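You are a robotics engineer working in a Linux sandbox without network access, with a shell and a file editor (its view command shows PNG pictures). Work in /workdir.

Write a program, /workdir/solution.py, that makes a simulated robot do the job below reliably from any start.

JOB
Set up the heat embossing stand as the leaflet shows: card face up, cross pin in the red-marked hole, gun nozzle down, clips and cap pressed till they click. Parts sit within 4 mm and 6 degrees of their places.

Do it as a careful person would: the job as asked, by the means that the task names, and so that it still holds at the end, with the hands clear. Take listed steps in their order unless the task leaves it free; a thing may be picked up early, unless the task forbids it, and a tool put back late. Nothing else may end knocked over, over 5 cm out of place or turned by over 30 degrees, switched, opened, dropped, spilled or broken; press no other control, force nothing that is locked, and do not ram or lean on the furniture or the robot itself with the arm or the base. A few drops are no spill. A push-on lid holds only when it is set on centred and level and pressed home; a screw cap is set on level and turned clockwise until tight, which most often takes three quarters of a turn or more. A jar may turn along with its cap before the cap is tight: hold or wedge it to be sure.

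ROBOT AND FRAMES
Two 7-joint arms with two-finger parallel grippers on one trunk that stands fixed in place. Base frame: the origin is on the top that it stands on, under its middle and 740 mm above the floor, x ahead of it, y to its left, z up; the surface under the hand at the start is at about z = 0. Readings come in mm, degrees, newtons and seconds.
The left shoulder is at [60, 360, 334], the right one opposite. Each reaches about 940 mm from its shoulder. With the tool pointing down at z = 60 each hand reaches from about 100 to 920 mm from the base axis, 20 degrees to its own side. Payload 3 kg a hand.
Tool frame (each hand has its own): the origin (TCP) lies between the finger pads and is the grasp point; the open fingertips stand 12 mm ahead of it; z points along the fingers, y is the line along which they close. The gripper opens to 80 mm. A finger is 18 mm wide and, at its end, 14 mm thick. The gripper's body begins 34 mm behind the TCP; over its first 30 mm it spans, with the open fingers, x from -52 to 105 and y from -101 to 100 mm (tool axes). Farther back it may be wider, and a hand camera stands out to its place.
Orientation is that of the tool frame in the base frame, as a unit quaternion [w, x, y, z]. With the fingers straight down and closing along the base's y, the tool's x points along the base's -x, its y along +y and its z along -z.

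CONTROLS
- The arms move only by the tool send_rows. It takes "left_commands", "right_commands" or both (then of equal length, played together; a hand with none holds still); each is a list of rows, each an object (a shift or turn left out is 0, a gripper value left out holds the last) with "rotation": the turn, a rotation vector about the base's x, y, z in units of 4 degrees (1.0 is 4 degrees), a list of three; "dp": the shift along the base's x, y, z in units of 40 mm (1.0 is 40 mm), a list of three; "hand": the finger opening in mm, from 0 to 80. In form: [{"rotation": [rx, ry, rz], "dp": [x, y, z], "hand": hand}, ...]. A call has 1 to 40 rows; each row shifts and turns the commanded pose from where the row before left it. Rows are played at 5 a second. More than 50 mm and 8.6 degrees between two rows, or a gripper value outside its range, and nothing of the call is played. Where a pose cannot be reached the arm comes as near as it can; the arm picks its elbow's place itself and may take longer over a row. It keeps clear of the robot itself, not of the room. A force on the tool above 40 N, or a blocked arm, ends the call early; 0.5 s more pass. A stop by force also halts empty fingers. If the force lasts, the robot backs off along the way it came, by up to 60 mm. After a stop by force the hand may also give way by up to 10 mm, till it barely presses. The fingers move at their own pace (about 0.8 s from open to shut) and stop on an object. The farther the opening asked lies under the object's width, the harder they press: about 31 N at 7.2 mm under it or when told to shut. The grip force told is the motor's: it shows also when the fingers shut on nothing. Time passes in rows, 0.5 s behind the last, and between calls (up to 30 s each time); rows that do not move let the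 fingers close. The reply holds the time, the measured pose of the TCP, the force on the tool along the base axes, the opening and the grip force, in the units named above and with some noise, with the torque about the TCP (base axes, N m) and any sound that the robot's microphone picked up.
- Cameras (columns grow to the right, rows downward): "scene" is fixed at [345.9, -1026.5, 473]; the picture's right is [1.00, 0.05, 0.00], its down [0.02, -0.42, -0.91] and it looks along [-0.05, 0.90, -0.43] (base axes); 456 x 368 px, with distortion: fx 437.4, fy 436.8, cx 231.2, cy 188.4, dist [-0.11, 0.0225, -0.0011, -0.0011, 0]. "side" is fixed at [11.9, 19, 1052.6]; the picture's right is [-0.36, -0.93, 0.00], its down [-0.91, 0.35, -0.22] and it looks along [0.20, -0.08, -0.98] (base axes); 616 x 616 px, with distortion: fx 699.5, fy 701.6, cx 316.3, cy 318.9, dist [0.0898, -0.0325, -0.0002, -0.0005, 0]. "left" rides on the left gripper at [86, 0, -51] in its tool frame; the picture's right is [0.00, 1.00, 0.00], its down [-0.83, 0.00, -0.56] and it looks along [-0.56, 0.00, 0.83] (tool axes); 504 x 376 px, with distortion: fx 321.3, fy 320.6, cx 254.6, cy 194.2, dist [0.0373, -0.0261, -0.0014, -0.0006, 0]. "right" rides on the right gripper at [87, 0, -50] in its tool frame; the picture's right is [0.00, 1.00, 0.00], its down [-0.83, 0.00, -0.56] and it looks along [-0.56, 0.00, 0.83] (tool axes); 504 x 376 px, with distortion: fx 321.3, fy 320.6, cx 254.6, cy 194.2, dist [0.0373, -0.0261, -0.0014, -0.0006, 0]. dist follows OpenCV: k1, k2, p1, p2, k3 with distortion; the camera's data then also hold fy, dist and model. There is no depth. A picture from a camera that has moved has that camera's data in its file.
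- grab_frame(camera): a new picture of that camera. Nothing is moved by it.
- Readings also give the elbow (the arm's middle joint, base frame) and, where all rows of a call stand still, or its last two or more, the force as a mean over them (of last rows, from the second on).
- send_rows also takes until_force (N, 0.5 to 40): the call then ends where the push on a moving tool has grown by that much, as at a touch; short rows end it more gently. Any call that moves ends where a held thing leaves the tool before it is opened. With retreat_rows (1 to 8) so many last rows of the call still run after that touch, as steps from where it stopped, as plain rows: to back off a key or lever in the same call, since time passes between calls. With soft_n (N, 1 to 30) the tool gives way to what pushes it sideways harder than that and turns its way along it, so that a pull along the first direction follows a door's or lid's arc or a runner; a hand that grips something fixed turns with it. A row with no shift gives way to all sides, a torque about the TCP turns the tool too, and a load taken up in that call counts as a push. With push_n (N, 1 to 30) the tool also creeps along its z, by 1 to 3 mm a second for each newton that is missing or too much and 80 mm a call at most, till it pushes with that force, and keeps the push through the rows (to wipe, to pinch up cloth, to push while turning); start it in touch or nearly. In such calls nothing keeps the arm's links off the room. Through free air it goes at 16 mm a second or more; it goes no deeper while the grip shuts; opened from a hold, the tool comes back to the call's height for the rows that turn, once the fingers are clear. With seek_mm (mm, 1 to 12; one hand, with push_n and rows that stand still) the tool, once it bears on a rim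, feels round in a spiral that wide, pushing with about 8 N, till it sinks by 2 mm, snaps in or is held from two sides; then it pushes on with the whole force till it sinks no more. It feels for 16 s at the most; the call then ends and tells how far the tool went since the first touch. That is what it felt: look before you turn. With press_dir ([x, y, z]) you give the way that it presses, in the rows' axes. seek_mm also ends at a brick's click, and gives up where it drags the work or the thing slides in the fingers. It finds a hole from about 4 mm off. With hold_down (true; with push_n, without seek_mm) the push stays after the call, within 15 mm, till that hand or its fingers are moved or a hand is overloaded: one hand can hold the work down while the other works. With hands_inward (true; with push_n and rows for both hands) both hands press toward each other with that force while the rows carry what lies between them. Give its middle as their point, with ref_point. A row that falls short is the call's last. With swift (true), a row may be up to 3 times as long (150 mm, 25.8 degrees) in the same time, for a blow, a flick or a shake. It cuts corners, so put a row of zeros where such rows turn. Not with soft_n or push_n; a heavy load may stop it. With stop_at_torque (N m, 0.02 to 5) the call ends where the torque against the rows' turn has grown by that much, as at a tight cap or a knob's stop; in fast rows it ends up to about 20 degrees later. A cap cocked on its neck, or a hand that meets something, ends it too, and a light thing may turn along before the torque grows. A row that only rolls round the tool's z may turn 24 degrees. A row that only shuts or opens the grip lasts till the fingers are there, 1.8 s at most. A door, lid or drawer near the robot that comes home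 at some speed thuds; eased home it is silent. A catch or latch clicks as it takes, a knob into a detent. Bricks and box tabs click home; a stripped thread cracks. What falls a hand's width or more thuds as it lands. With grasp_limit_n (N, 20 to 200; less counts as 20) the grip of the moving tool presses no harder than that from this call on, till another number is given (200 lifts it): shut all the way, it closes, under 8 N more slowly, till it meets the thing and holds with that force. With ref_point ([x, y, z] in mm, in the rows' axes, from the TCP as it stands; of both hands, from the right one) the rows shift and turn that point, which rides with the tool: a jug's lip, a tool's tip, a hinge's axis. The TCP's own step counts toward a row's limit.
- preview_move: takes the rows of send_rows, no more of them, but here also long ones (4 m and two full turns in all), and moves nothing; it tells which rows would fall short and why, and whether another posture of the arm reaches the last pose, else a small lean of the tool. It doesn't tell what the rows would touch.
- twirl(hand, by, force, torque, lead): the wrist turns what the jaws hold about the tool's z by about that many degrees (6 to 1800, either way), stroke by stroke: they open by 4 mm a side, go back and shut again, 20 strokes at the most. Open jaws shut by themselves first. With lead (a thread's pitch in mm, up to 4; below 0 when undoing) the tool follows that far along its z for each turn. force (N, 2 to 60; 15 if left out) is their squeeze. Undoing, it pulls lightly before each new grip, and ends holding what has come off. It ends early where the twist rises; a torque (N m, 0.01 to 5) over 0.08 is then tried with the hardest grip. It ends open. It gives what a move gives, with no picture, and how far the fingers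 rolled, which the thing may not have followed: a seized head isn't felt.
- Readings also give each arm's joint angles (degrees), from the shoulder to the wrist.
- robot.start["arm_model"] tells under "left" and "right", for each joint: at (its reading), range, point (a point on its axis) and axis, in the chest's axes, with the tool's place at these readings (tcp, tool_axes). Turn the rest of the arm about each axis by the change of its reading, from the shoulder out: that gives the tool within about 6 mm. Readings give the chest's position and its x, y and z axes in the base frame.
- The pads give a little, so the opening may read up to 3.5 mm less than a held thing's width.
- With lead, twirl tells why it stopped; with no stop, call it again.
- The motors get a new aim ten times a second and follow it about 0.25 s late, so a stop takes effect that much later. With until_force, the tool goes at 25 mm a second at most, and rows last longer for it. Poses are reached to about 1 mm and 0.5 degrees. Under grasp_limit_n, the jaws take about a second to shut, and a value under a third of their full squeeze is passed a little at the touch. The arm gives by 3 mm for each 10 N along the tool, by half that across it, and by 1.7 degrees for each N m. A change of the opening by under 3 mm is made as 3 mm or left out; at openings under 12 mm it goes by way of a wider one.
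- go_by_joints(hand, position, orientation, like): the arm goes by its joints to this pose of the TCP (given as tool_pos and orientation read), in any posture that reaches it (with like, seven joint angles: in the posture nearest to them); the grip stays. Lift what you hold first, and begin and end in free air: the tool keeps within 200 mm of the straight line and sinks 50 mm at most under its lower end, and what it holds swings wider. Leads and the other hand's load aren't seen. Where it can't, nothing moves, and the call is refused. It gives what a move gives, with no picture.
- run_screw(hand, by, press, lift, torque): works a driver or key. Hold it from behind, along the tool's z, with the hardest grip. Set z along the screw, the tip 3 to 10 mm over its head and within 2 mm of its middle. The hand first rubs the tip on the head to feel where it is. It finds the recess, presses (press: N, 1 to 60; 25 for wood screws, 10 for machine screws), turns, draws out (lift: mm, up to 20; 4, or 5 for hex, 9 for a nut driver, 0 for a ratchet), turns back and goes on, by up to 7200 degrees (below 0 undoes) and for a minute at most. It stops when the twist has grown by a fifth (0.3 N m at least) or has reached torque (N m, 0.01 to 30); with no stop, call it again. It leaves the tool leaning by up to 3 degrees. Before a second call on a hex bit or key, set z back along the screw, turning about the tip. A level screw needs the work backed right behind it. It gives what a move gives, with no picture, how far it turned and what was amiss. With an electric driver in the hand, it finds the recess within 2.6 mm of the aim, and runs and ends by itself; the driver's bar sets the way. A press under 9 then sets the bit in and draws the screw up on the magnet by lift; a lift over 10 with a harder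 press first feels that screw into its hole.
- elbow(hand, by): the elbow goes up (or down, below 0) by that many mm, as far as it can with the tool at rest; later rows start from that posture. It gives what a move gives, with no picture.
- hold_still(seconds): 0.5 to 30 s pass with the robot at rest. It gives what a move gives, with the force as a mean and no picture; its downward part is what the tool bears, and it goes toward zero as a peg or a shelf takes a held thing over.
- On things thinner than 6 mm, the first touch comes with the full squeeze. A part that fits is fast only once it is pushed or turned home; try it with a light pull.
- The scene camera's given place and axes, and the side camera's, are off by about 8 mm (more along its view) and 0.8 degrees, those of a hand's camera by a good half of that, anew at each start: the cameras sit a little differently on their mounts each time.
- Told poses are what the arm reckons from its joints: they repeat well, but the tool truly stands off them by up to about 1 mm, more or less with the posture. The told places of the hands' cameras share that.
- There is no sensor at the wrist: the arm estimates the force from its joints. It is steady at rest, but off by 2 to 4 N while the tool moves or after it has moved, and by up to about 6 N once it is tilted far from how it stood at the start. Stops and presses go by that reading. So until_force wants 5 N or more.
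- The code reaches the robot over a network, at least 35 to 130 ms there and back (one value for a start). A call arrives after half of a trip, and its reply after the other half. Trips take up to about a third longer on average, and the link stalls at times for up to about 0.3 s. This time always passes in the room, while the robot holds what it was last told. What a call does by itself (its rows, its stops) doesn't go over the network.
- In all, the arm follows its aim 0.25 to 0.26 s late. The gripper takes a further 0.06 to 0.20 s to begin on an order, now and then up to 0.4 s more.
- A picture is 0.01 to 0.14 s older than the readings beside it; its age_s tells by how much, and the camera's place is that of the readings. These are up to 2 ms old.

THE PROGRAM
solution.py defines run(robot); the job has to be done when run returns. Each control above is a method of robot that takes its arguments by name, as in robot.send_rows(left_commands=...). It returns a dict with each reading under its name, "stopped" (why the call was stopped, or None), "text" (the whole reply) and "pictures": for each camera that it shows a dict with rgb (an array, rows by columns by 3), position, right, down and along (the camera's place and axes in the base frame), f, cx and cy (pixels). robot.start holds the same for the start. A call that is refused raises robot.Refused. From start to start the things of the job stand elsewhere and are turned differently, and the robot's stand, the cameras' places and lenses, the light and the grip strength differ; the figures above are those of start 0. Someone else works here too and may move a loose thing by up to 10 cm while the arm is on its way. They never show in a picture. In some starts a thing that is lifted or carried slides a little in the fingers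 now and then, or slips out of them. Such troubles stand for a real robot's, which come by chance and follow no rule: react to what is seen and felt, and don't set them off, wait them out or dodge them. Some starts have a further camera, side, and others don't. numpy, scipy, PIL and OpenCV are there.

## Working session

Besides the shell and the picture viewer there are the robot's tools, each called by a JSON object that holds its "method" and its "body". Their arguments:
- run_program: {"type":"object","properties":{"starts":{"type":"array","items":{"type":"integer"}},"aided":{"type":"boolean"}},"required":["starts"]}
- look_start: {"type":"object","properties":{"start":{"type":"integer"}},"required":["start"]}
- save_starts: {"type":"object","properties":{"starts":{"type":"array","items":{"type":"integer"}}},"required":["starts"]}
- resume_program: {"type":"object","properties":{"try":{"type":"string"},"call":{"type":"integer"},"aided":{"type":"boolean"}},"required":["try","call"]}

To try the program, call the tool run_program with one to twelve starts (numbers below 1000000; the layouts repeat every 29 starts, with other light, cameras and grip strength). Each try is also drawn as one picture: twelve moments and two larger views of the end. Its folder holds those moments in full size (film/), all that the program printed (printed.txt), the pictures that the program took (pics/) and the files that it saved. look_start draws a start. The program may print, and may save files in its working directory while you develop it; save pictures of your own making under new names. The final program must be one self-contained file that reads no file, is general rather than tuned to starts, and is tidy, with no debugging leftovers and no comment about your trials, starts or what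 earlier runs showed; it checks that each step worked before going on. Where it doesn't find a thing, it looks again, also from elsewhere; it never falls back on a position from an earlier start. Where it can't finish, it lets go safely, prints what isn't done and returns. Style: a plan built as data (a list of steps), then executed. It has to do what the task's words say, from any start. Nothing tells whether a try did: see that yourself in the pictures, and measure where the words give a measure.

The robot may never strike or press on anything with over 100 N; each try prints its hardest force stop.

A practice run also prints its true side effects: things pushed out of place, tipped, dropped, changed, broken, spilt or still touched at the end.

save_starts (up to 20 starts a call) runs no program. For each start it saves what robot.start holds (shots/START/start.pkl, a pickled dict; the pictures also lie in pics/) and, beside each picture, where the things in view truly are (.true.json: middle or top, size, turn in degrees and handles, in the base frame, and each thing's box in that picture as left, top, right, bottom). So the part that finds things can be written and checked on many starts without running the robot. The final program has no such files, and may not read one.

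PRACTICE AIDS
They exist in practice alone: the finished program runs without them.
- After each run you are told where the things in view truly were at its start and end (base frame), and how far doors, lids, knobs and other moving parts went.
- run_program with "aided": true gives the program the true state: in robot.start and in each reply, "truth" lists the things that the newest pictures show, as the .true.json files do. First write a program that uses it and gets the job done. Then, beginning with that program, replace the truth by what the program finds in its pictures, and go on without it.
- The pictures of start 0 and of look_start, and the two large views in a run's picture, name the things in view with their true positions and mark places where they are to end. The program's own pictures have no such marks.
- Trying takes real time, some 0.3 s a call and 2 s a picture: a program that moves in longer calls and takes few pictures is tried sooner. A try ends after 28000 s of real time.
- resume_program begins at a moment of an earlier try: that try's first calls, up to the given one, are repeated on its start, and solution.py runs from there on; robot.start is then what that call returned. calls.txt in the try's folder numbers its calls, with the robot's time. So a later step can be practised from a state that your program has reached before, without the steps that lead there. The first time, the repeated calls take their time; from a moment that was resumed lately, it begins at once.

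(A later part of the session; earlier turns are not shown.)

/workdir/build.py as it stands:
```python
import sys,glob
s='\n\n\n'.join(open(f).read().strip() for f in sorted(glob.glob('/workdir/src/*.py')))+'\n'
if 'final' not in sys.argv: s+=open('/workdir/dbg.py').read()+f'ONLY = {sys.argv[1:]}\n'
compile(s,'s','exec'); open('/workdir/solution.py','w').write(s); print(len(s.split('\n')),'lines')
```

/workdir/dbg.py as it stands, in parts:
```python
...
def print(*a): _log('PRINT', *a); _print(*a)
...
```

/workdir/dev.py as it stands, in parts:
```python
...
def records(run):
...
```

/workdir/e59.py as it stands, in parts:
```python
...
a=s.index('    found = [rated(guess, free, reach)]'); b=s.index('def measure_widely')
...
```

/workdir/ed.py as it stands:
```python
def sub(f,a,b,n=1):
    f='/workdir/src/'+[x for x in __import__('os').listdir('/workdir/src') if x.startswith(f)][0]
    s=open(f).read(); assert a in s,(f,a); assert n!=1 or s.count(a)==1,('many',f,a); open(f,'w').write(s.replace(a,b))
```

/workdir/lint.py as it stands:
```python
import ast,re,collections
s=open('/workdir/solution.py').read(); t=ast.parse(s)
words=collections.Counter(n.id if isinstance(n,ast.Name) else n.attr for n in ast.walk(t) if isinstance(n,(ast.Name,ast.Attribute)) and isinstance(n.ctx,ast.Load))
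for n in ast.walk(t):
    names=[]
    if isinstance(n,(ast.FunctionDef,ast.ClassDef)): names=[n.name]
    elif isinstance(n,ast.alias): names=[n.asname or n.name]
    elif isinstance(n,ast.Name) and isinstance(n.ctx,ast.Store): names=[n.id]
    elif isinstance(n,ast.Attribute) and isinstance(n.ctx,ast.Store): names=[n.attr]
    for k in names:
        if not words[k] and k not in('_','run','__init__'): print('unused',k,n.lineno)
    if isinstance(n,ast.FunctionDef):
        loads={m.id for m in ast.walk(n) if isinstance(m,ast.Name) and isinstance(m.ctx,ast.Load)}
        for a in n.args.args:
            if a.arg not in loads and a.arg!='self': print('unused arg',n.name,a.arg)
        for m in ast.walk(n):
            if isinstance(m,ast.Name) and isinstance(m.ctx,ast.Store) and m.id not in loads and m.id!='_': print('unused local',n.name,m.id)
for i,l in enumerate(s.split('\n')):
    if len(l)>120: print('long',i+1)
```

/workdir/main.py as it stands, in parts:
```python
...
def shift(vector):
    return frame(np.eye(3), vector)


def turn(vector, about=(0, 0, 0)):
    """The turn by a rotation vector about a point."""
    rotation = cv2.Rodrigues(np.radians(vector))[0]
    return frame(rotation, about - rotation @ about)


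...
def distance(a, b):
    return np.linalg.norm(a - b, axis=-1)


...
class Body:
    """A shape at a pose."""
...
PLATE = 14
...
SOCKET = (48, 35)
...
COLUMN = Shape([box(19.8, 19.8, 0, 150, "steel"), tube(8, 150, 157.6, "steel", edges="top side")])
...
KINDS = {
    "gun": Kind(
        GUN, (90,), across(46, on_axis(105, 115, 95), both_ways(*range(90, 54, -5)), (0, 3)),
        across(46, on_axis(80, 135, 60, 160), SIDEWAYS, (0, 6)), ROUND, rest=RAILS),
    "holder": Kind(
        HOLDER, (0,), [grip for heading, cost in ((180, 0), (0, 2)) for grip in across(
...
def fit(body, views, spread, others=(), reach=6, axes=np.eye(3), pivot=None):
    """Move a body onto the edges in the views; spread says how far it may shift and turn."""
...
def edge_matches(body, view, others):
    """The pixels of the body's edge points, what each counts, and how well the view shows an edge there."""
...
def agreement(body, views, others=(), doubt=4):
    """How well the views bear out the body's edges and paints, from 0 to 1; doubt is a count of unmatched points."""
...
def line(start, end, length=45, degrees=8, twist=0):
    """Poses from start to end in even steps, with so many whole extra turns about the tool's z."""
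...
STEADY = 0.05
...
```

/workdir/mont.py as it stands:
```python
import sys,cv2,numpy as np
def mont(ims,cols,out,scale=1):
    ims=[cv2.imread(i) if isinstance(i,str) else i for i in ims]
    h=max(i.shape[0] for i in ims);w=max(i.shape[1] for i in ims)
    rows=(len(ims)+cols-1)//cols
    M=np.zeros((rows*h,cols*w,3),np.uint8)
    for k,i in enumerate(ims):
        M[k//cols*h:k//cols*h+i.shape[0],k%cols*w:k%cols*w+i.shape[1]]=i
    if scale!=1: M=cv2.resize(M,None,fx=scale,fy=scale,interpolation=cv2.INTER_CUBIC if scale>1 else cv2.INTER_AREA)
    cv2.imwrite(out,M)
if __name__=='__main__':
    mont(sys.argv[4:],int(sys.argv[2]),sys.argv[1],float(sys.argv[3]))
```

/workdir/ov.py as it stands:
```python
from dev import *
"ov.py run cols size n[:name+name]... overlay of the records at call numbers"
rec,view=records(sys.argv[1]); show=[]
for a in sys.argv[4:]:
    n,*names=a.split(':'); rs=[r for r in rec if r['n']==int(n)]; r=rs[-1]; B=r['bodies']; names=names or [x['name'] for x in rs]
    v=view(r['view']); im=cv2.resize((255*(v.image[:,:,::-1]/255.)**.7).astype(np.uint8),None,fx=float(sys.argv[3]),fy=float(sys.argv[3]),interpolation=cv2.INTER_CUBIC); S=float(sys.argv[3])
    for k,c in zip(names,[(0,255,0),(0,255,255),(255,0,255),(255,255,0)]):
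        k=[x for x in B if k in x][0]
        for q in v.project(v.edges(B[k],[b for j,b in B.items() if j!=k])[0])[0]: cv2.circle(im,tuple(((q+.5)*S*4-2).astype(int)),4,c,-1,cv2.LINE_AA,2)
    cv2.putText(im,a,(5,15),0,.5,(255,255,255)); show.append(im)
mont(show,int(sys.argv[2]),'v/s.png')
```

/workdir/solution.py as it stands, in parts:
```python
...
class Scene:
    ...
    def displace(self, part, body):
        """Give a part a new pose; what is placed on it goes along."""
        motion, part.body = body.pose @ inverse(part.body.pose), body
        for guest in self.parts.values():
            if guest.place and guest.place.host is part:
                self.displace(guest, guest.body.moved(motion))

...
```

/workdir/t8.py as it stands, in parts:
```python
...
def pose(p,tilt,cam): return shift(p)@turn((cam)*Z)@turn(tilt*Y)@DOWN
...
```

```bash
cd /workdir && sed -n 160,173p runs/063_start211/log.txt | cut -c1-230; python3 ov.py 063_start211 2 1.4 423:column:holder 452:column:holder:cap 581:column:holder:cap 2>&1 | tail -3
```

```text
[400 533] track base e[1.8 -0.5 -0.9] lean 0.1/0 yaw 0.0/-90 0.56 | column e[1. -0.3 -0.5] lean 0.1/0 yaw -0.6/-90 0.69 |
[400 533] confirm ok pin e[1.3 -0.8 -1. ] lean 92.1/93 0.74
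[400 533] leg holder right [385. 94. 24.] tilt 15 cam 0 -> [448. -65. 127.] tilt 15 cam -1 0.1s
[405 539] elbow right [231. -220. 575.] -> [211. -206. 579.] [40. 27. 14. 128. -49. 24. -83.] tool moved 0.9
[407 540] refine holder e[-0.1 -0. -0. ] lean 0.0/0 yaw 0.1/-90 0.62 1
[407 540] leg holder right [385. 95. 24.] tilt 15 cam 0 -> [448. -65. 127.] tilt 15 cam -1 0.1s
[413 547] shut 13.3 [44. 34. 8. 124. -53. 21. -80.] [458. 19. 14. -110.]
[417 551] load holder e[-0.7 0.1 -2.1] lean 0.9/0 yaw -0.5/-90 0.63
[417 551] track base e[1.5 0.3 -1.1] lean 0.1/0 yaw -0.6/-90 0.52 | column e[2. -0.6 -0.8] lean 0.1/0 yaw -0.9/-90 0.59 |
[419 554] settle [0. -0.4 0.2] [22. -2. 16. 146. -20. 26. -124.] [367. 12. 26. -132.]
[420 562] short -1.5
[424 567] track base e[1.8 0.7 -0.9] lean 0.1/0 yaw -0.7/-90 0.50 | column e[3.3 -0.3 -0.5] lean 0.1/1 yaw -1.0/-90 0.21 |
[424 567] confirm ok holder e[-0.7 -0.4 -1.5] lean 2.1/3 yaw -0.1/-90 0.65
[424 567] leg cap right [168. 73. 14.] tilt 10 cam -90 -> [480. -65. 187.] tilt 10 cam -91 0.8s
    n,*names=a.split(':'); rs=[r for r in rec if r['n']==int(n)]; r=rs[-1]; B=r['bodies']; names=names or [x['name'] for x in rs]
                                                                    ~~^^^^
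IndexError: list index out of range
```

```bash
cd /workdir && python3 ov.py 063_start211 2 1.4 424:column:holder 452:column:holder:cap 581:column:holder:cap 2>&1 | tail -3; cat > t4.py <<'E'
from dev import *
rec,view=records('063_start211')
for n in (424,441,452,581):
    r=[r for r in rec if r['n']==n][-1]; B=r['bodies']; v=view(r['view']); o=[x for k,x in B.items() if k!='column']
    goal=B['base'].pose@shift([*SOCKET,PLATE]); kind=KINDS['column']
    for oo,tag in ((o,'all'),([x for k,x in B.items() if k not in('column','holder','pin')],'no guests')):
      out=[]
      for sag in kind.sags:
        seat=Body(COLUMN,goal@turn(-sag*Y,15*Z)); f=fit(seat,[v],kind.play,oo,2,pivot=seat.pose[:3,3]); px,c,m=edge_matches(f,v,oo)
        out.append(f'{sag}: {agreement(f,[v],oo,25):.2f} ({c@m:.0f}/{c.sum():.0f})')
      print(n,tag,*out)
E
python3 t4.py
```

```text
424 all 0: 0.24 (21/63) 0.6: 0.25 (21/62) 1.2: 0.38 (33/61) 1.8: 0.41 (35/59) 2.4: 0.42 (35/59)
424 no guests 0: 0.21 (23/85) 0.6: 0.20 (23/87) 1.2: 0.31 (35/91) 1.8: 0.33 (37/87) 2.4: 0.33 (37/87)
441 all 0: 0.11 (6/26) 0.6: 0.06 (3/28) 1.2: 0.17 (9/30) 1.8: 0.31 (17/32) 2.4: 0.26 (14/30)
441 no guests 0: 0.14 (12/62) 0.6: 0.11 (9/62) 1.2: 0.19 (17/62) 1.8: 0.33 (29/64) 2.4: 0.24 (21/64)
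452 all 0: 0.12 (7/28) 0.6: 0.09 (5/28) 1.2: 0.10 (5/30) 1.8: 0.28 (16/30) 2.4: 0.33 (18/30)
452 no guests 0: 0.16 (14/62) 0.6: 0.14 (12/62) 1.2: 0.12 (11/62) 1.8: 0.31 (28/64) 2.4: 0.31 (28/64)
581 all 0: 0.12 (7/32) 0.6: 0.15 (9/34) 1.2: 0.15 (9/32) 1.8: 0.34 (21/36) 2.4: 0.31 (19/36)
581 no guests 0: 0.12 (12/76) 0.6: 0.13 (14/78) 1.2: 0.16 (17/80) 1.8: 0.26 (28/82) 2.4: 0.23 (25/82)
```

View /workdir/v/s.png

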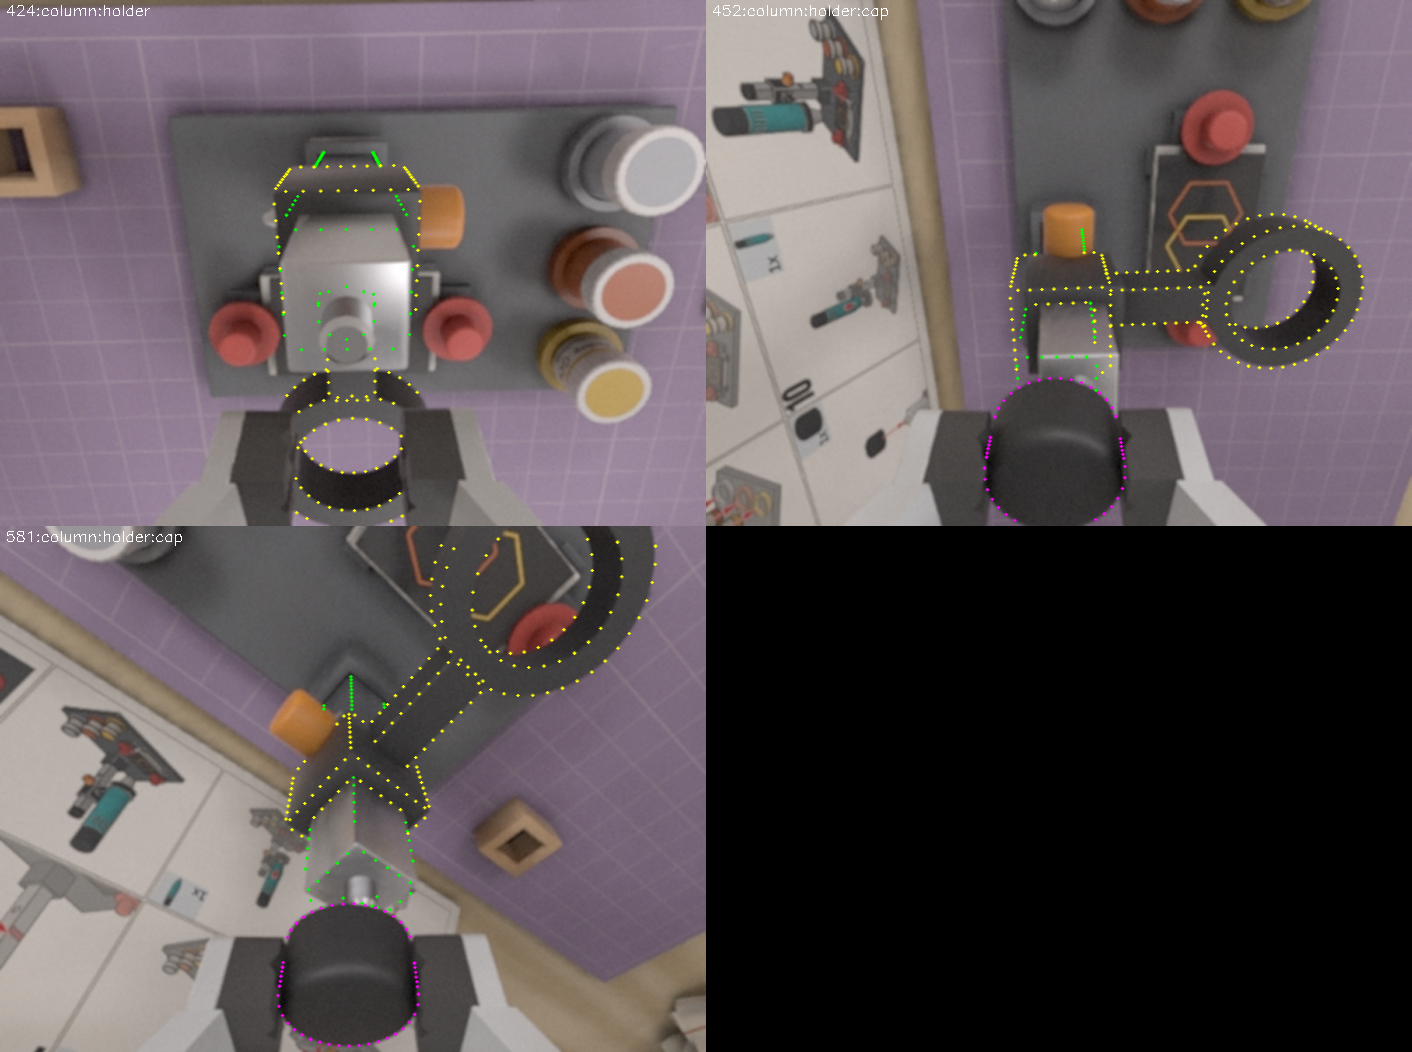

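```bash
cd /workdir && export OMP_NUM_THREADS=1 OPENBLAS_NUM_THREADS=1; for f in runs/058_start*/log.txt runs/063_start*/log.txt; do echo -n "$f: "; grep -A1 "load cap" $f | grep track | head -1 | sed 's/.*| column/column/' ; done; cat > t4.py <<'E'
from dev import *
kind=KINDS['column']
for run in sorted(glob.glob('runs/058_start*')+glob.glob('runs/063_start*')):
  rec,view=records(run[5:]); sag0={0:0,1:0}; line={0:'',1:''}
  for r in rec:
    if r['tag']!='track': continue
    B=r['bodies']; goal=B['base'].pose@shift([*SOCKET,PLATE])
    if 'column' not in B or distance(B['column'].pose[:3,3],goal[:3,3])>6: continue
    t=[t for t in r['truth'] if 'column' in t['name'] and 'cap' not in t['name']][0]
    v=view(r['view']); oo=[x for k,x in B.items() if k!='column']; a={}
    for sag in kind.sags:
        seat=Body(COLUMN,goal@turn(-sag*Y,15*Z)); a[sag]=agreement(fit(seat,[v],kind.play,oo,2,pivot=seat.pose[:3,3]),[v],oo,25)
    for mode in (0,1):
        sc={s:a[s]-STEADY*abs(s-sag0[mode]) for s in a}; s=max(sc,key=sc.get)
        if (a if mode else sc)[s]>0.25: sag0[mode]=s
    line[0]+=f" {t['tilt']}:{sag0[0]}"+(f"!{sag0[1]}" if sag0[0]!=sag0[1] else '')
  print(run[5:],line[0],flush=True)
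E
python3 t4.py
```

```text
runs/058_start172/log.txt: column e[0. -0.1 -1.2] lean 1.2/1 yaw 0.0/-90 0.82 |
runs/058_start173/log.txt: column e[-0.9 0.2 -1. ] lean 1.8/2 yaw 0.0/-90 0.74 |
runs/058_start174/log.txt: column e[-2.1 0.2 -1.5] lean 1.2/1 yaw -0.0/-90 0.57 |
runs/058_start175/log.txt: column e[0.1 0.5 -1. ] lean 1.2/1 yaw -0.1/-90 0.72 |
runs/058_start176/log.txt: column e[0.1 -1.7 -1. ] lean 0.0/0 yaw -0.2/-89 0.59 |
runs/058_start177/log.txt: column e[0.9 0.5 -0.9] lean 1.2/1 yaw -0.1/-90 0.75 |
runs/058_start178/log.txt: column e[0.6 -1.2 -1.3] lean 1.9/1 yaw -0.2/-90 0.68 |
runs/058_start179/log.txt: column e[-0. 0.3 -1.5] lean 0.6/1 yaw -0.4/-90 0.71 |
runs/058_start180/log.txt: column e[0.4 -0.7 -0.4] lean 0.6/1 yaw -0.3/-90 0.72 |
runs/058_start181/log.txt: column e[-0.1 -2.3 -1.2] lean 1.8/2 yaw -0.3/-90 0.62 |
runs/058_start182/log.txt: column e[0.3 0.8 -1. ] lean 0.6/1 yaw -0.3/-91 0.72 |
runs/058_start183/log.txt: column e[1.7 0. -0.1] lean 1.8/2 yaw -0.4/-90 0.61 |
runs/063_start206/log.txt: column e[0.5 -0.7 -1.2] lean 1.2/1 yaw 0.3/-90 0.75 |
runs/063_start207/log.txt: column e[0.4 -0.1 -0.2] lean 1.3/1 yaw 0.1/-90 0.67 |
runs/063_start208/log.txt: column e[0.5 0.7 -1.2] lean 1.8/2 yaw -0.1/-90 0.72 |
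runs/063_start209/log.txt: column e[0.6 0.6 -0.3] lean 0.6/0 yaw -0.1/-90 0.75 |
runs/063_start210/log.txt: column e[0.3 0.1 -0.9] lean 1.2/2 yaw -0.2/-90 0.51 |
runs/063_start211/log.txt: column e[2.7 -0.5 -0.6] lean 0.1/1 yaw -0.8/-90 0.21 |
runs/063_start212/log.txt: column e[1.8 0. -0.9] lean 1.2/1 yaw -0.5/-90 0.70 |
runs/063_start213/log.txt: column e[-0.8 0.7 -1.3] lean 0.0/0 yaw 0.3/-90 0.62 |
runs/063_start214/log.txt: column e[0.8 0.7 -0.8] lean 0.6/1 yaw -0.4/-90 0.69 |
runs/063_start215/log.txt: column e[0.5 2.2 -1.5] lean 0.6/1 yaw -0.3/-90 0.66 |
runs/063_start216/log.txt: column e[1.5 0.4 -0.7] lean 1.8/2 yaw 0.0/-90 0.83 |
runs/063_start217/log.txt: column e[0.4 1.2 -1.9] lean 0.6/1 yaw -0.8/-90 0.60 |
058_start172  0:0 0:0 0:0 0:0 0:0 1:0.6 1:1.2 2:1.8 2:1.8 2:1.8 2:1.8 2:1.8
058_start173  0:0 0:0 0:0 0:0 0:0 2:1.2 2:1.8 2:1.8 2:1.8 2:1.8 2:1.8
058_start174  0:0 0:0 0:0 0:0 0:0 1:1.2 1:1.2 1:1.2 2:1.2 2:1.2 2:1.2
058_start175  0:0 0:0 0:0 0:0 0:0 1:0.6 1:1.2 2:1.8 2:1.8 2:1.8 2:1.8 2:1.8
058_start176  0:0 0:0 0:0 0:0.6 0:0 0:0 0:0 0:0.6 1:0.6 1:0.6 2:0.6 2:0.6 2:0.6
058_start177  0:0 0:0 0:0 0:0 0:0 1:1.2 1:1.2 2:1.8 2:1.8 2:1.8 2:1.8 2:1.8 2:1.8 2:1.8
058_start178  0:0 0:0 0:0 0:0 0:0 1:0.6 1:1.8 2:1.8 2:1.8 2:2.4 2:2.4
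058_start179  0:0 0:0 0:0 0:0 0:0 0:0 1:0.6 1:0.6 2:1.2 2:1.8 2:1.8 2:1.8 2:1.8 2:1.8 2:1.8
058_start180  0:0 0:0 0:0 0:0 0:0 1:0 1:1.2 1:1.2 1:1.2 2:1.2!1.8 2:1.2!1.8
058_start181  0:0 0:0 0:0 0:0 0:0 0:0 0:0 1:1.2 2:1.8 2:1.8 2:1.8 2:1.8 2:1.8
058_start182  0:0 0:0 0:0 0:0 0:0 0:0.6 1:0.6 1:1.2 1:1.2 1:1.2 2:1.2 2:1.2
058_start183  0:0 0:0 0:0 0:0 0:0 1:1.2 2:1.8 1:1.8 1:1.8 2:1.8 2:1.8
063_start206  0:0 0:0 0:0 0:0.6 0:0.6 1:0.6 1:1.2 2:1.8 2:1.8 2:1.8 2:1.8 2:1.8
063_start207  0:0 0:0 0:0 0:0 0:0 1:0.6 1:1.2 2:1.8 2:1.8 2:1.8 2:1.8 2:1.8
063_start208  0:0 0:0 0:0 0:0 0:0 2:1.8 2:1.8 2:1.8 2:1.8 2:1.2 2:1.2
063_start209  0:0 0:0 0:0 0:0.6 0:0.6 0:0.6 0:0.6 1:0.6 1:0.6 2:0.6 2:0.6
063_start210  0:0 0:0 0:0 0:0 0:0 0:0 2:1.2 2:1.2 1:1.2 1:1.2 2:1.2 2:1.2 2:1.2
063_start211  0:0 0:0 0:0 0:0 0:0 0:0 0:0 1:0!2.4 1:0!1.8 2:0!2.4 2:0!2.4 2:0!2.4 2:0!2.4 2:0!2.4 2:0!2.4 2:0!2.4 2:0!2.4 2:0!2.4 2:0!2.4 2:0!2.4 2:0!2.4 2:1.8 1:1.8 1:1.8 2:1.8 2:1.8
063_start212  0:0 0:0 0:0 0:0 0:0 1:0.6 1:1.2 1:1.8 1:1.8 2:1.8 2:1.8
063_start213  0:0 0:0 0:0 0:0 0:0 0:0 0:0 0:0 1:1.2 1:1.2 2:1.2 2:1.2
063_start214  0:0 0:0 0:0 0:0 0:0 1:0.6 1:0.6 1:1.2 1:1.2 2:1.2!1.8 2:1.2!1.8 2:1.2!1.8
063_start215  0:0 0:0 0:0 0:0 0:0 1:0.6 1:0.6 0:0.6 0:0.6 2:0.6 2:0.6 2:0.6
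063_start216  0:0 0:0 0:0 0:0 0:0 2:0.6 2:0.6 2:1.8 2:1.8 2:1.8 2:1.8 2:1.2 2:1.2 2:1.8
063_start217  0:0 0:0 0:0 0:0 0:0 1:0.6 1:0.6 2:1.8 2:1.8 2:1.8 2:1.8 2:1.8
```

```bash
cd /workdir && python3 - <<'E'
from ed import sub
sub('f','''        scores = {sag: agreement(fits[sag], views, others, 25) - STEADY * abs(sag - part.sag) for sag in fits}
        if max(scores.values()) > 0.25:
            part.sag = max(scores, key=scores.get)
            self.displace(part, fits[part.sag])''','''        scores = {sag: agreement(fits[sag], views, others, 25) for sag in fits}
        likeliest = max(scores, key=lambda sag: scores[sag] - STEADY * abs(sag - part.sag))
        if scores[likeliest] > 0.25:
            part.sag = likeliest
            self.displace(part, fits[likeliest])''')
E
python3 build.py final; python3 lint.py; awk 'length>120' solution.py | wc -l; grep -n "open(\|DEBUG\|truth\|import " solution.py; sed -n 1,24p solution.py; cat src/d_finding.py | head -220
```

```text
2204 lines
unused local stances cost
unused local stances cost
unused local stances cost
0
7:import itertools
8:from contextlib import suppress
9:from copy import copy
10:from dataclasses import dataclass, field, replace
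11:from functools import cache, cached_property
13:import cv2
14:import numpy as np
15:from scipy.spatial.transform import Rotation
1238:    def open(self, opening):
1947:            arm.open(opening)
2022:    arm.open(arm.gap + PLAY_TO_LEAVE + 1)
"""Set up the heat embossing stand as its leaflet shows.

Every part is described by a few prisms. The hand cameras find it by its colour and measure it by
fitting the edges of those prisms; the same prisms serve to plan grips and paths that touch nothing
else. Lengths are in mm, angles in degrees, forces in N; poses are 4 x 4 matrices in the base frame.
"""
import itertools
from contextlib import suppress
from copy import copy
from dataclasses import dataclass, field, replace
from functools import cache, cached_property

import cv2
import numpy as np
from scipy.spatial.transform import Rotation

X, Y, Z = np.eye(3)


class Trouble(Exception):
    """A step did not work; the text says what was seen or felt."""


# ---------------------------------------------------------------- poses
# ---------------------------------------------------------------- finding things

CELL = 3
FOUND, CONFIRMED, CLEAR = 0.36, 0.42, 0.65
WORKTOP = (np.array([20, -640]), np.array([745, 595]))
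LEVELS = np.arange(1, 60, 2)


def floor_height(floors, points):
    """The height of the table, the board or the base's plate under each point."""
    heights = np.zeros(len(points))
    for floor in floors:
        plate = floor.shape.prisms[0]
        within = (np.abs(carry(inverse(floor.pose), points)[:, :2]) < plate.half[:2] - 2.5).all(1)
        heights[within] = np.maximum(heights[within], floor.pose[2, 3] + plate.heights[1])
    return heights


def set_on(floors, body):
    points = body.points
    return body.moved(shift(Z * np.max(floor_height(floors, points) - points[:, 2])))


def levelled(body, leans):
    """The body tipped to the nearest of the leans at which it can lie."""
    axis = body.pose[:3, 2]
    rest = np.radians(min(leans, key=lambda lean: abs(lean - angle(axis, Z))))
    wanted = np.cos(rest) * Z + np.sin(rest) * unit(axis * [1, 1, 0] + 1e-6 * X)
    return body.moved(turn(swing(axis, wanted), body.middle))


def relief(things, points):
    """The highest of the levels that the things reach over each point."""
    heights, points = np.zeros(len(points)), points * [1, 1, 0]
    for thing in things:
        close = thing.close(points, 0)
        gaps = thing.gap((points[close, None] + LEVELS[:, None] * Z).reshape(-1, 3))
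        heights[close] = np.maximum(heights[close], (LEVELS * (gaps.reshape(-1, len(LEVELS)) < 1)).max(1))
    return heights


def settled(things, body):
    """The body lowered and tipped till its middle is as low as the things under it allow."""
    tips = patch(range(-14, 15), range(-14, 15), [0])
    for _ in range(2):
        lifts = np.radians(tips) @ np.cross(body.points - body.middle, Z).T
        rises = np.quantile(relief(things, body.points) - body.points[:, 2] - lifts, 0.98, axis=1)
        lowest = np.argmin(rises + 0.01 * distance(tips, 0))
        body = body.moved(shift(rises[lowest] * Z) @ turn(tips[lowest], body.middle))
    return body


def seen_from_above(views, points, paints, screens):
    """Maps of how much a grid of points looks like each paint."""
    maps, total = {paint: np.zeros(points.shape[:2]) for paint in paints}, np.full(points.shape[:2], 1e-3)
    for view in views:
        pixels, seen = view.project(points)
        if seen.any():
            seen[seen] = view.sees(points[seen], None, screens)
            weight, tones = unit(view.eye - points[seen])[:, 2] ** 6, lookup(view.tones, pixels)[seen]
            total[seen] += weight
            for paint in paints:
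                maps[paint][seen] += weight * likeness(tones, paint)
    return {paint: np.float32(image / total) for paint, image in maps.items()}


def stencil(body):
    """For each paint, a filter that answers to the body's look from above."""
    count = int(np.abs(body.points[:, :2]).max() / CELL) + 4
    x, y = np.meshgrid(*[np.arange(-count, count + 1.0) * CELL] * 2, indexing="ij")
    back = inverse(body.pose)
    below, eye = carry(back, np.c_[x.ravel(), y.ravel(), np.full(x.size, -300)]), carry(back, 1e6 * Z)
    shown = np.full(x.size, "-", object)
    for prism in sorted(body.shape.prisms, key=lambda p: carry(body.pose, p.middle + p.half[2] * Z)[2]):
        shown[prism.hides(below, eye, 0.35 * prism.bevel)] = prism.paint
    shown = shown.reshape(x.shape)
    inside = shown != "-"
    rim = cv2.dilate(np.uint8(inside), np.ones((7, 7), np.uint8)) > cv2.dilate(np.uint8(inside), None)
    return {paint: np.float32(((shown == paint) - 0.6 * (shown == paint).sum() * rim / rim.sum()) / inside.sum())
            for paint in set(shown[inside]) - {None}}


def likely_places(shape, lean, yaws, views, region=WORKTOP, floors=(), others=(), piled=False):
    """The bodies of this shape, leaning so, that best match by colour: on the bare floors, or piled on the others."""
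    body = set_on([], Body(shape, turn(lean * Y) @ shift(-shape.middle)))
    widest = max(shape.prisms, key=lambda p: p.half[0] * p.half[1])
    height = max(carry(body.pose, widest.middle + end * widest.half[2] * Z)[2] for end in (1, -1))
    x, y = np.meshgrid(*(np.arange(low, high, CELL) for low, high in zip(*region)), indexing="ij")
    grid = np.c_[x.ravel(), y.ravel(), np.zeros(x.size)]
    bare, tops = floor_height(floors, grid).reshape(x.shape), relief(others, grid).reshape(x.shape)
    ground = np.dstack([x, y, np.maximum(bare, tops * piled)])
    screens = [other for other in others if other.shape.radius > 200]
    maps = seen_from_above(views, ground + height * Z, {p.paint for p in shape.prisms} - {None}, screens)
    for paint, image in maps.items():
        twins = [Body(Shape([prism]), other.pose) for other in others for prism in other.shape.prisms
                 if prism.paint and likeness(hues(PAINTS[prism.paint]), paint) > 0.5]
        image[cv2.dilate(relief(twins, grid).reshape(x.shape), None) > 0] *= 0.4
    scores = np.array([sum(cv2.filter2D(maps[paint], -1, kernel, borderType=cv2.BORDER_REPLICATE)
                           for paint, kernel in stencil(body.moved(turn(yaw * Z))).items()) for yaw in yaws])
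    taken = cv2.dilate(np.uint8(tops > bare + 3), np.ones((5, 5), np.uint8))
    scores[:, (taken != piled) | (relief(screens, grid).reshape(x.shape) > 0)] = -1
    found = []
    for _ in range(5):
        k, i, j = np.unravel_index(np.argmax(scores), scores.shape)
        found.append(body.moved(shift(ground[i, j]) @ turn(yaws[k] * Z)))
        alike = np.abs((yaws - yaws[k] + 180) % 360 - 180) < 50
        scores[np.ix_(alike, *(np.abs(np.arange(size) - at) < 6 for size, at in zip(x.shape, (i, j))))] = -1
    return found


def best(found):
    """The pair of body and score that scores highest."""
    return max(found, key=lambda each: each[1])


def measure(guess, leans, views, floors, others, reach=6):
    """The best explanation of the views near a guess, resting flat if that will do, and its score."""
    def rated(body, spread, reach, bonus=0):
        body = fit(body, views, spread, others, reach)
        if set_on(floors, body).middle[2] > body.middle[2] + 0.5:
            body = fit(set_on(floors, body), views, (6, 6, 0.01, 0.01, 0.01, 5), others, 4)
        return body, agreement(body, views, others) * (1 + bonus)

    views = [view for view in views if view.project(guess.middle)[1]]
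    views = sorted(views, key=lambda view: distance(view.eye, guess.middle))[:5]
    free = (8, 8, 8, 15, 15, 15)
    found = [rated(guess, free, reach)]
    flat = set_on(floors, levelled(guess, leans))
    low = guess.middle[2] < flat.middle[2] + 25
    if low and (relief(floors + others, flat.points) > 3 + floor_height(floors, flat.points).min()).any():
        found.append(rated(settled(floors + others, flat), free, reach))
    level = levelled(best(found)[0], leans)
    found.append(rated(level, (3, 3, 3, 0.01, 0.01, 5), 3, 0.04))
    if low:
        found.append(rated(set_on(floors, level), (3, 3, 0.01, 0.01, 0.01, 5), 3, 0.08))
    return best(found)


def measure_widely(guess, leans, views, floors, others):
    """Measure a body; while the match is not clear, also from guesses that are shifted or tipped to each side."""
    found = [measure(guess, leans, views, floors, others, 5)]
    for side in (X, -X, Y, -Y):
        for motion in (shift(14 * side), turn(18 * side, guess.middle)) if best(found)[1] < CLEAR else ():
            body, score = measure(set_on(floors, guess.moved(motion)), leans, views, floors, others, 5)
            found.append((body, 0.88 * score))
    return best(found)


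def measure_held(guess, tool, view, others):
    """The best explanation of the view for a body between the fingers; a slide there must show clearly."""
    def fitted(body, spread, reach):
        return fit(body, [view], spread, others, reach, tool[:3, :3], tool[:3, 3])

    def evidence(body):
        pixels, _, matches = edge_matches(body, view, others)
        spacing = 0.55 * body.shape.step * view.scale(body.middle)
        distinct = 1 / np.exp(-np.square(distance(pixels[:, None], pixels) / spacing)).sum(1)
        return distinct @ (matches - 0.45), distinct.sum()

    stayed, loose = fitted(guess, (1, 0.5, 0.7, 0.7, 2, 0.7), 3), (5, 0.5, 5, 1, 10, 1)
    score, length = evidence(stayed)
    slid = [(fitted(guess, loose, 8), 0.05)]
    slid += [(fitted(guess.moved(tool @ shift([x, 0, z]) @ turn(tip * Y) @ inverse(tool)), loose, 4), 0.12)
             for x in (-6, 0, 6) for z in (-6, 0, 6, 12) for tip in range(-30, 31, 12)]
    return best([(stayed, score)] + [(body, evidence(body)[0] - doubt * (length + 4)) for body, doubt in slid
                                     if Body(PALM, tool).gap(body.points).min() > -2])[0]


def sketch(view, bodies):
    """A mask of the pixels where the view shows the edges of these bodies."""
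    mask = np.zeros(view.image.shape[:2], np.uint8)
    for body in bodies:
        points, tangents, _ = view.edges(body, [other for other in bodies if other is not body])
        ends = view.project(points[:, None] + 0.6 * body.shape.step * tangents[:, None] * [[1], [-1]])[0]
        cv2.polylines(mask, list(np.int32(ends.round())), False, 1, 3)
    return mask


def novelty(body, sketches, others):
    """How far the edges found for a body are enough and its own, not those in the sketches, from 0 to 1."""
    own = shown = 0
    for view, mask in sketches.items():
        pixels, counts, matches = edge_matches(body, view, others)
        columns, rows = np.int32(pixels.round()).T
        own, shown = own + counts * matches @ (1 - mask[rows, columns]), shown + counts @ matches
    return min(1, own / (0.5 * shown + 15))


def search(shape, leans, views, floors, others, region=WORKTOP, guesses=()):
    """The best match for a shape near the guesses or anywhere in the region, and its score.

    A match counts the less, the more it borrows its edges from other things or, away from the guesses, sinks into them.
    """
    def judged(body, score):
        if score < FOUND / 2:
            return body, 0
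        if all(distance(body.middle, guess.middle) > 10 for guess in guesses):
            score *= np.interp(min(other.gap(body.points).min() for other in others), (-16, -4), (0, 1))
        return body, score * novelty(body, sketches, others)

    sketches = {view: sketch(view, others) for view in views}
    found = [(None, 0)] + [judged(*measure(guess, leans, views, floors, others, 8)) for guess in guesses]
    for piled in (False, True):
        for lean in () if piled and best(found)[1] > CLEAR else leans:
            plain = lean % 180 == 0 and all(prism.round for prism in shape.prisms)
            yaws = np.arange(0, 360 if shape.prisms[1:] else 180, 360 if plain else min(15, 500 / shape.radius))
            found += [judged(*measure(set_on(floors, guess), leans, views, floors, others, 8))
                      for guess in likely_places(shape, lean, yaws, views, region, floors, others, piled)]
    tried = []
    for body, score in sorted(found, key=lambda each: -each[1]):
        fresh = score > FOUND / 2 and not any(near(body.pose, pose, 6, 25) for pose in tried)
        if fresh and len(tried) < 3 and best(found)[1] < CLEAR:
            tried.append(body.pose)
            found.append(judged(*measure_widely(body, leans, views, floors, others)))
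    return best(found)
```

```bash
cd /workdir && cp solution.py final_064.py && cp -r src src_064
```

```text
(no output)
```

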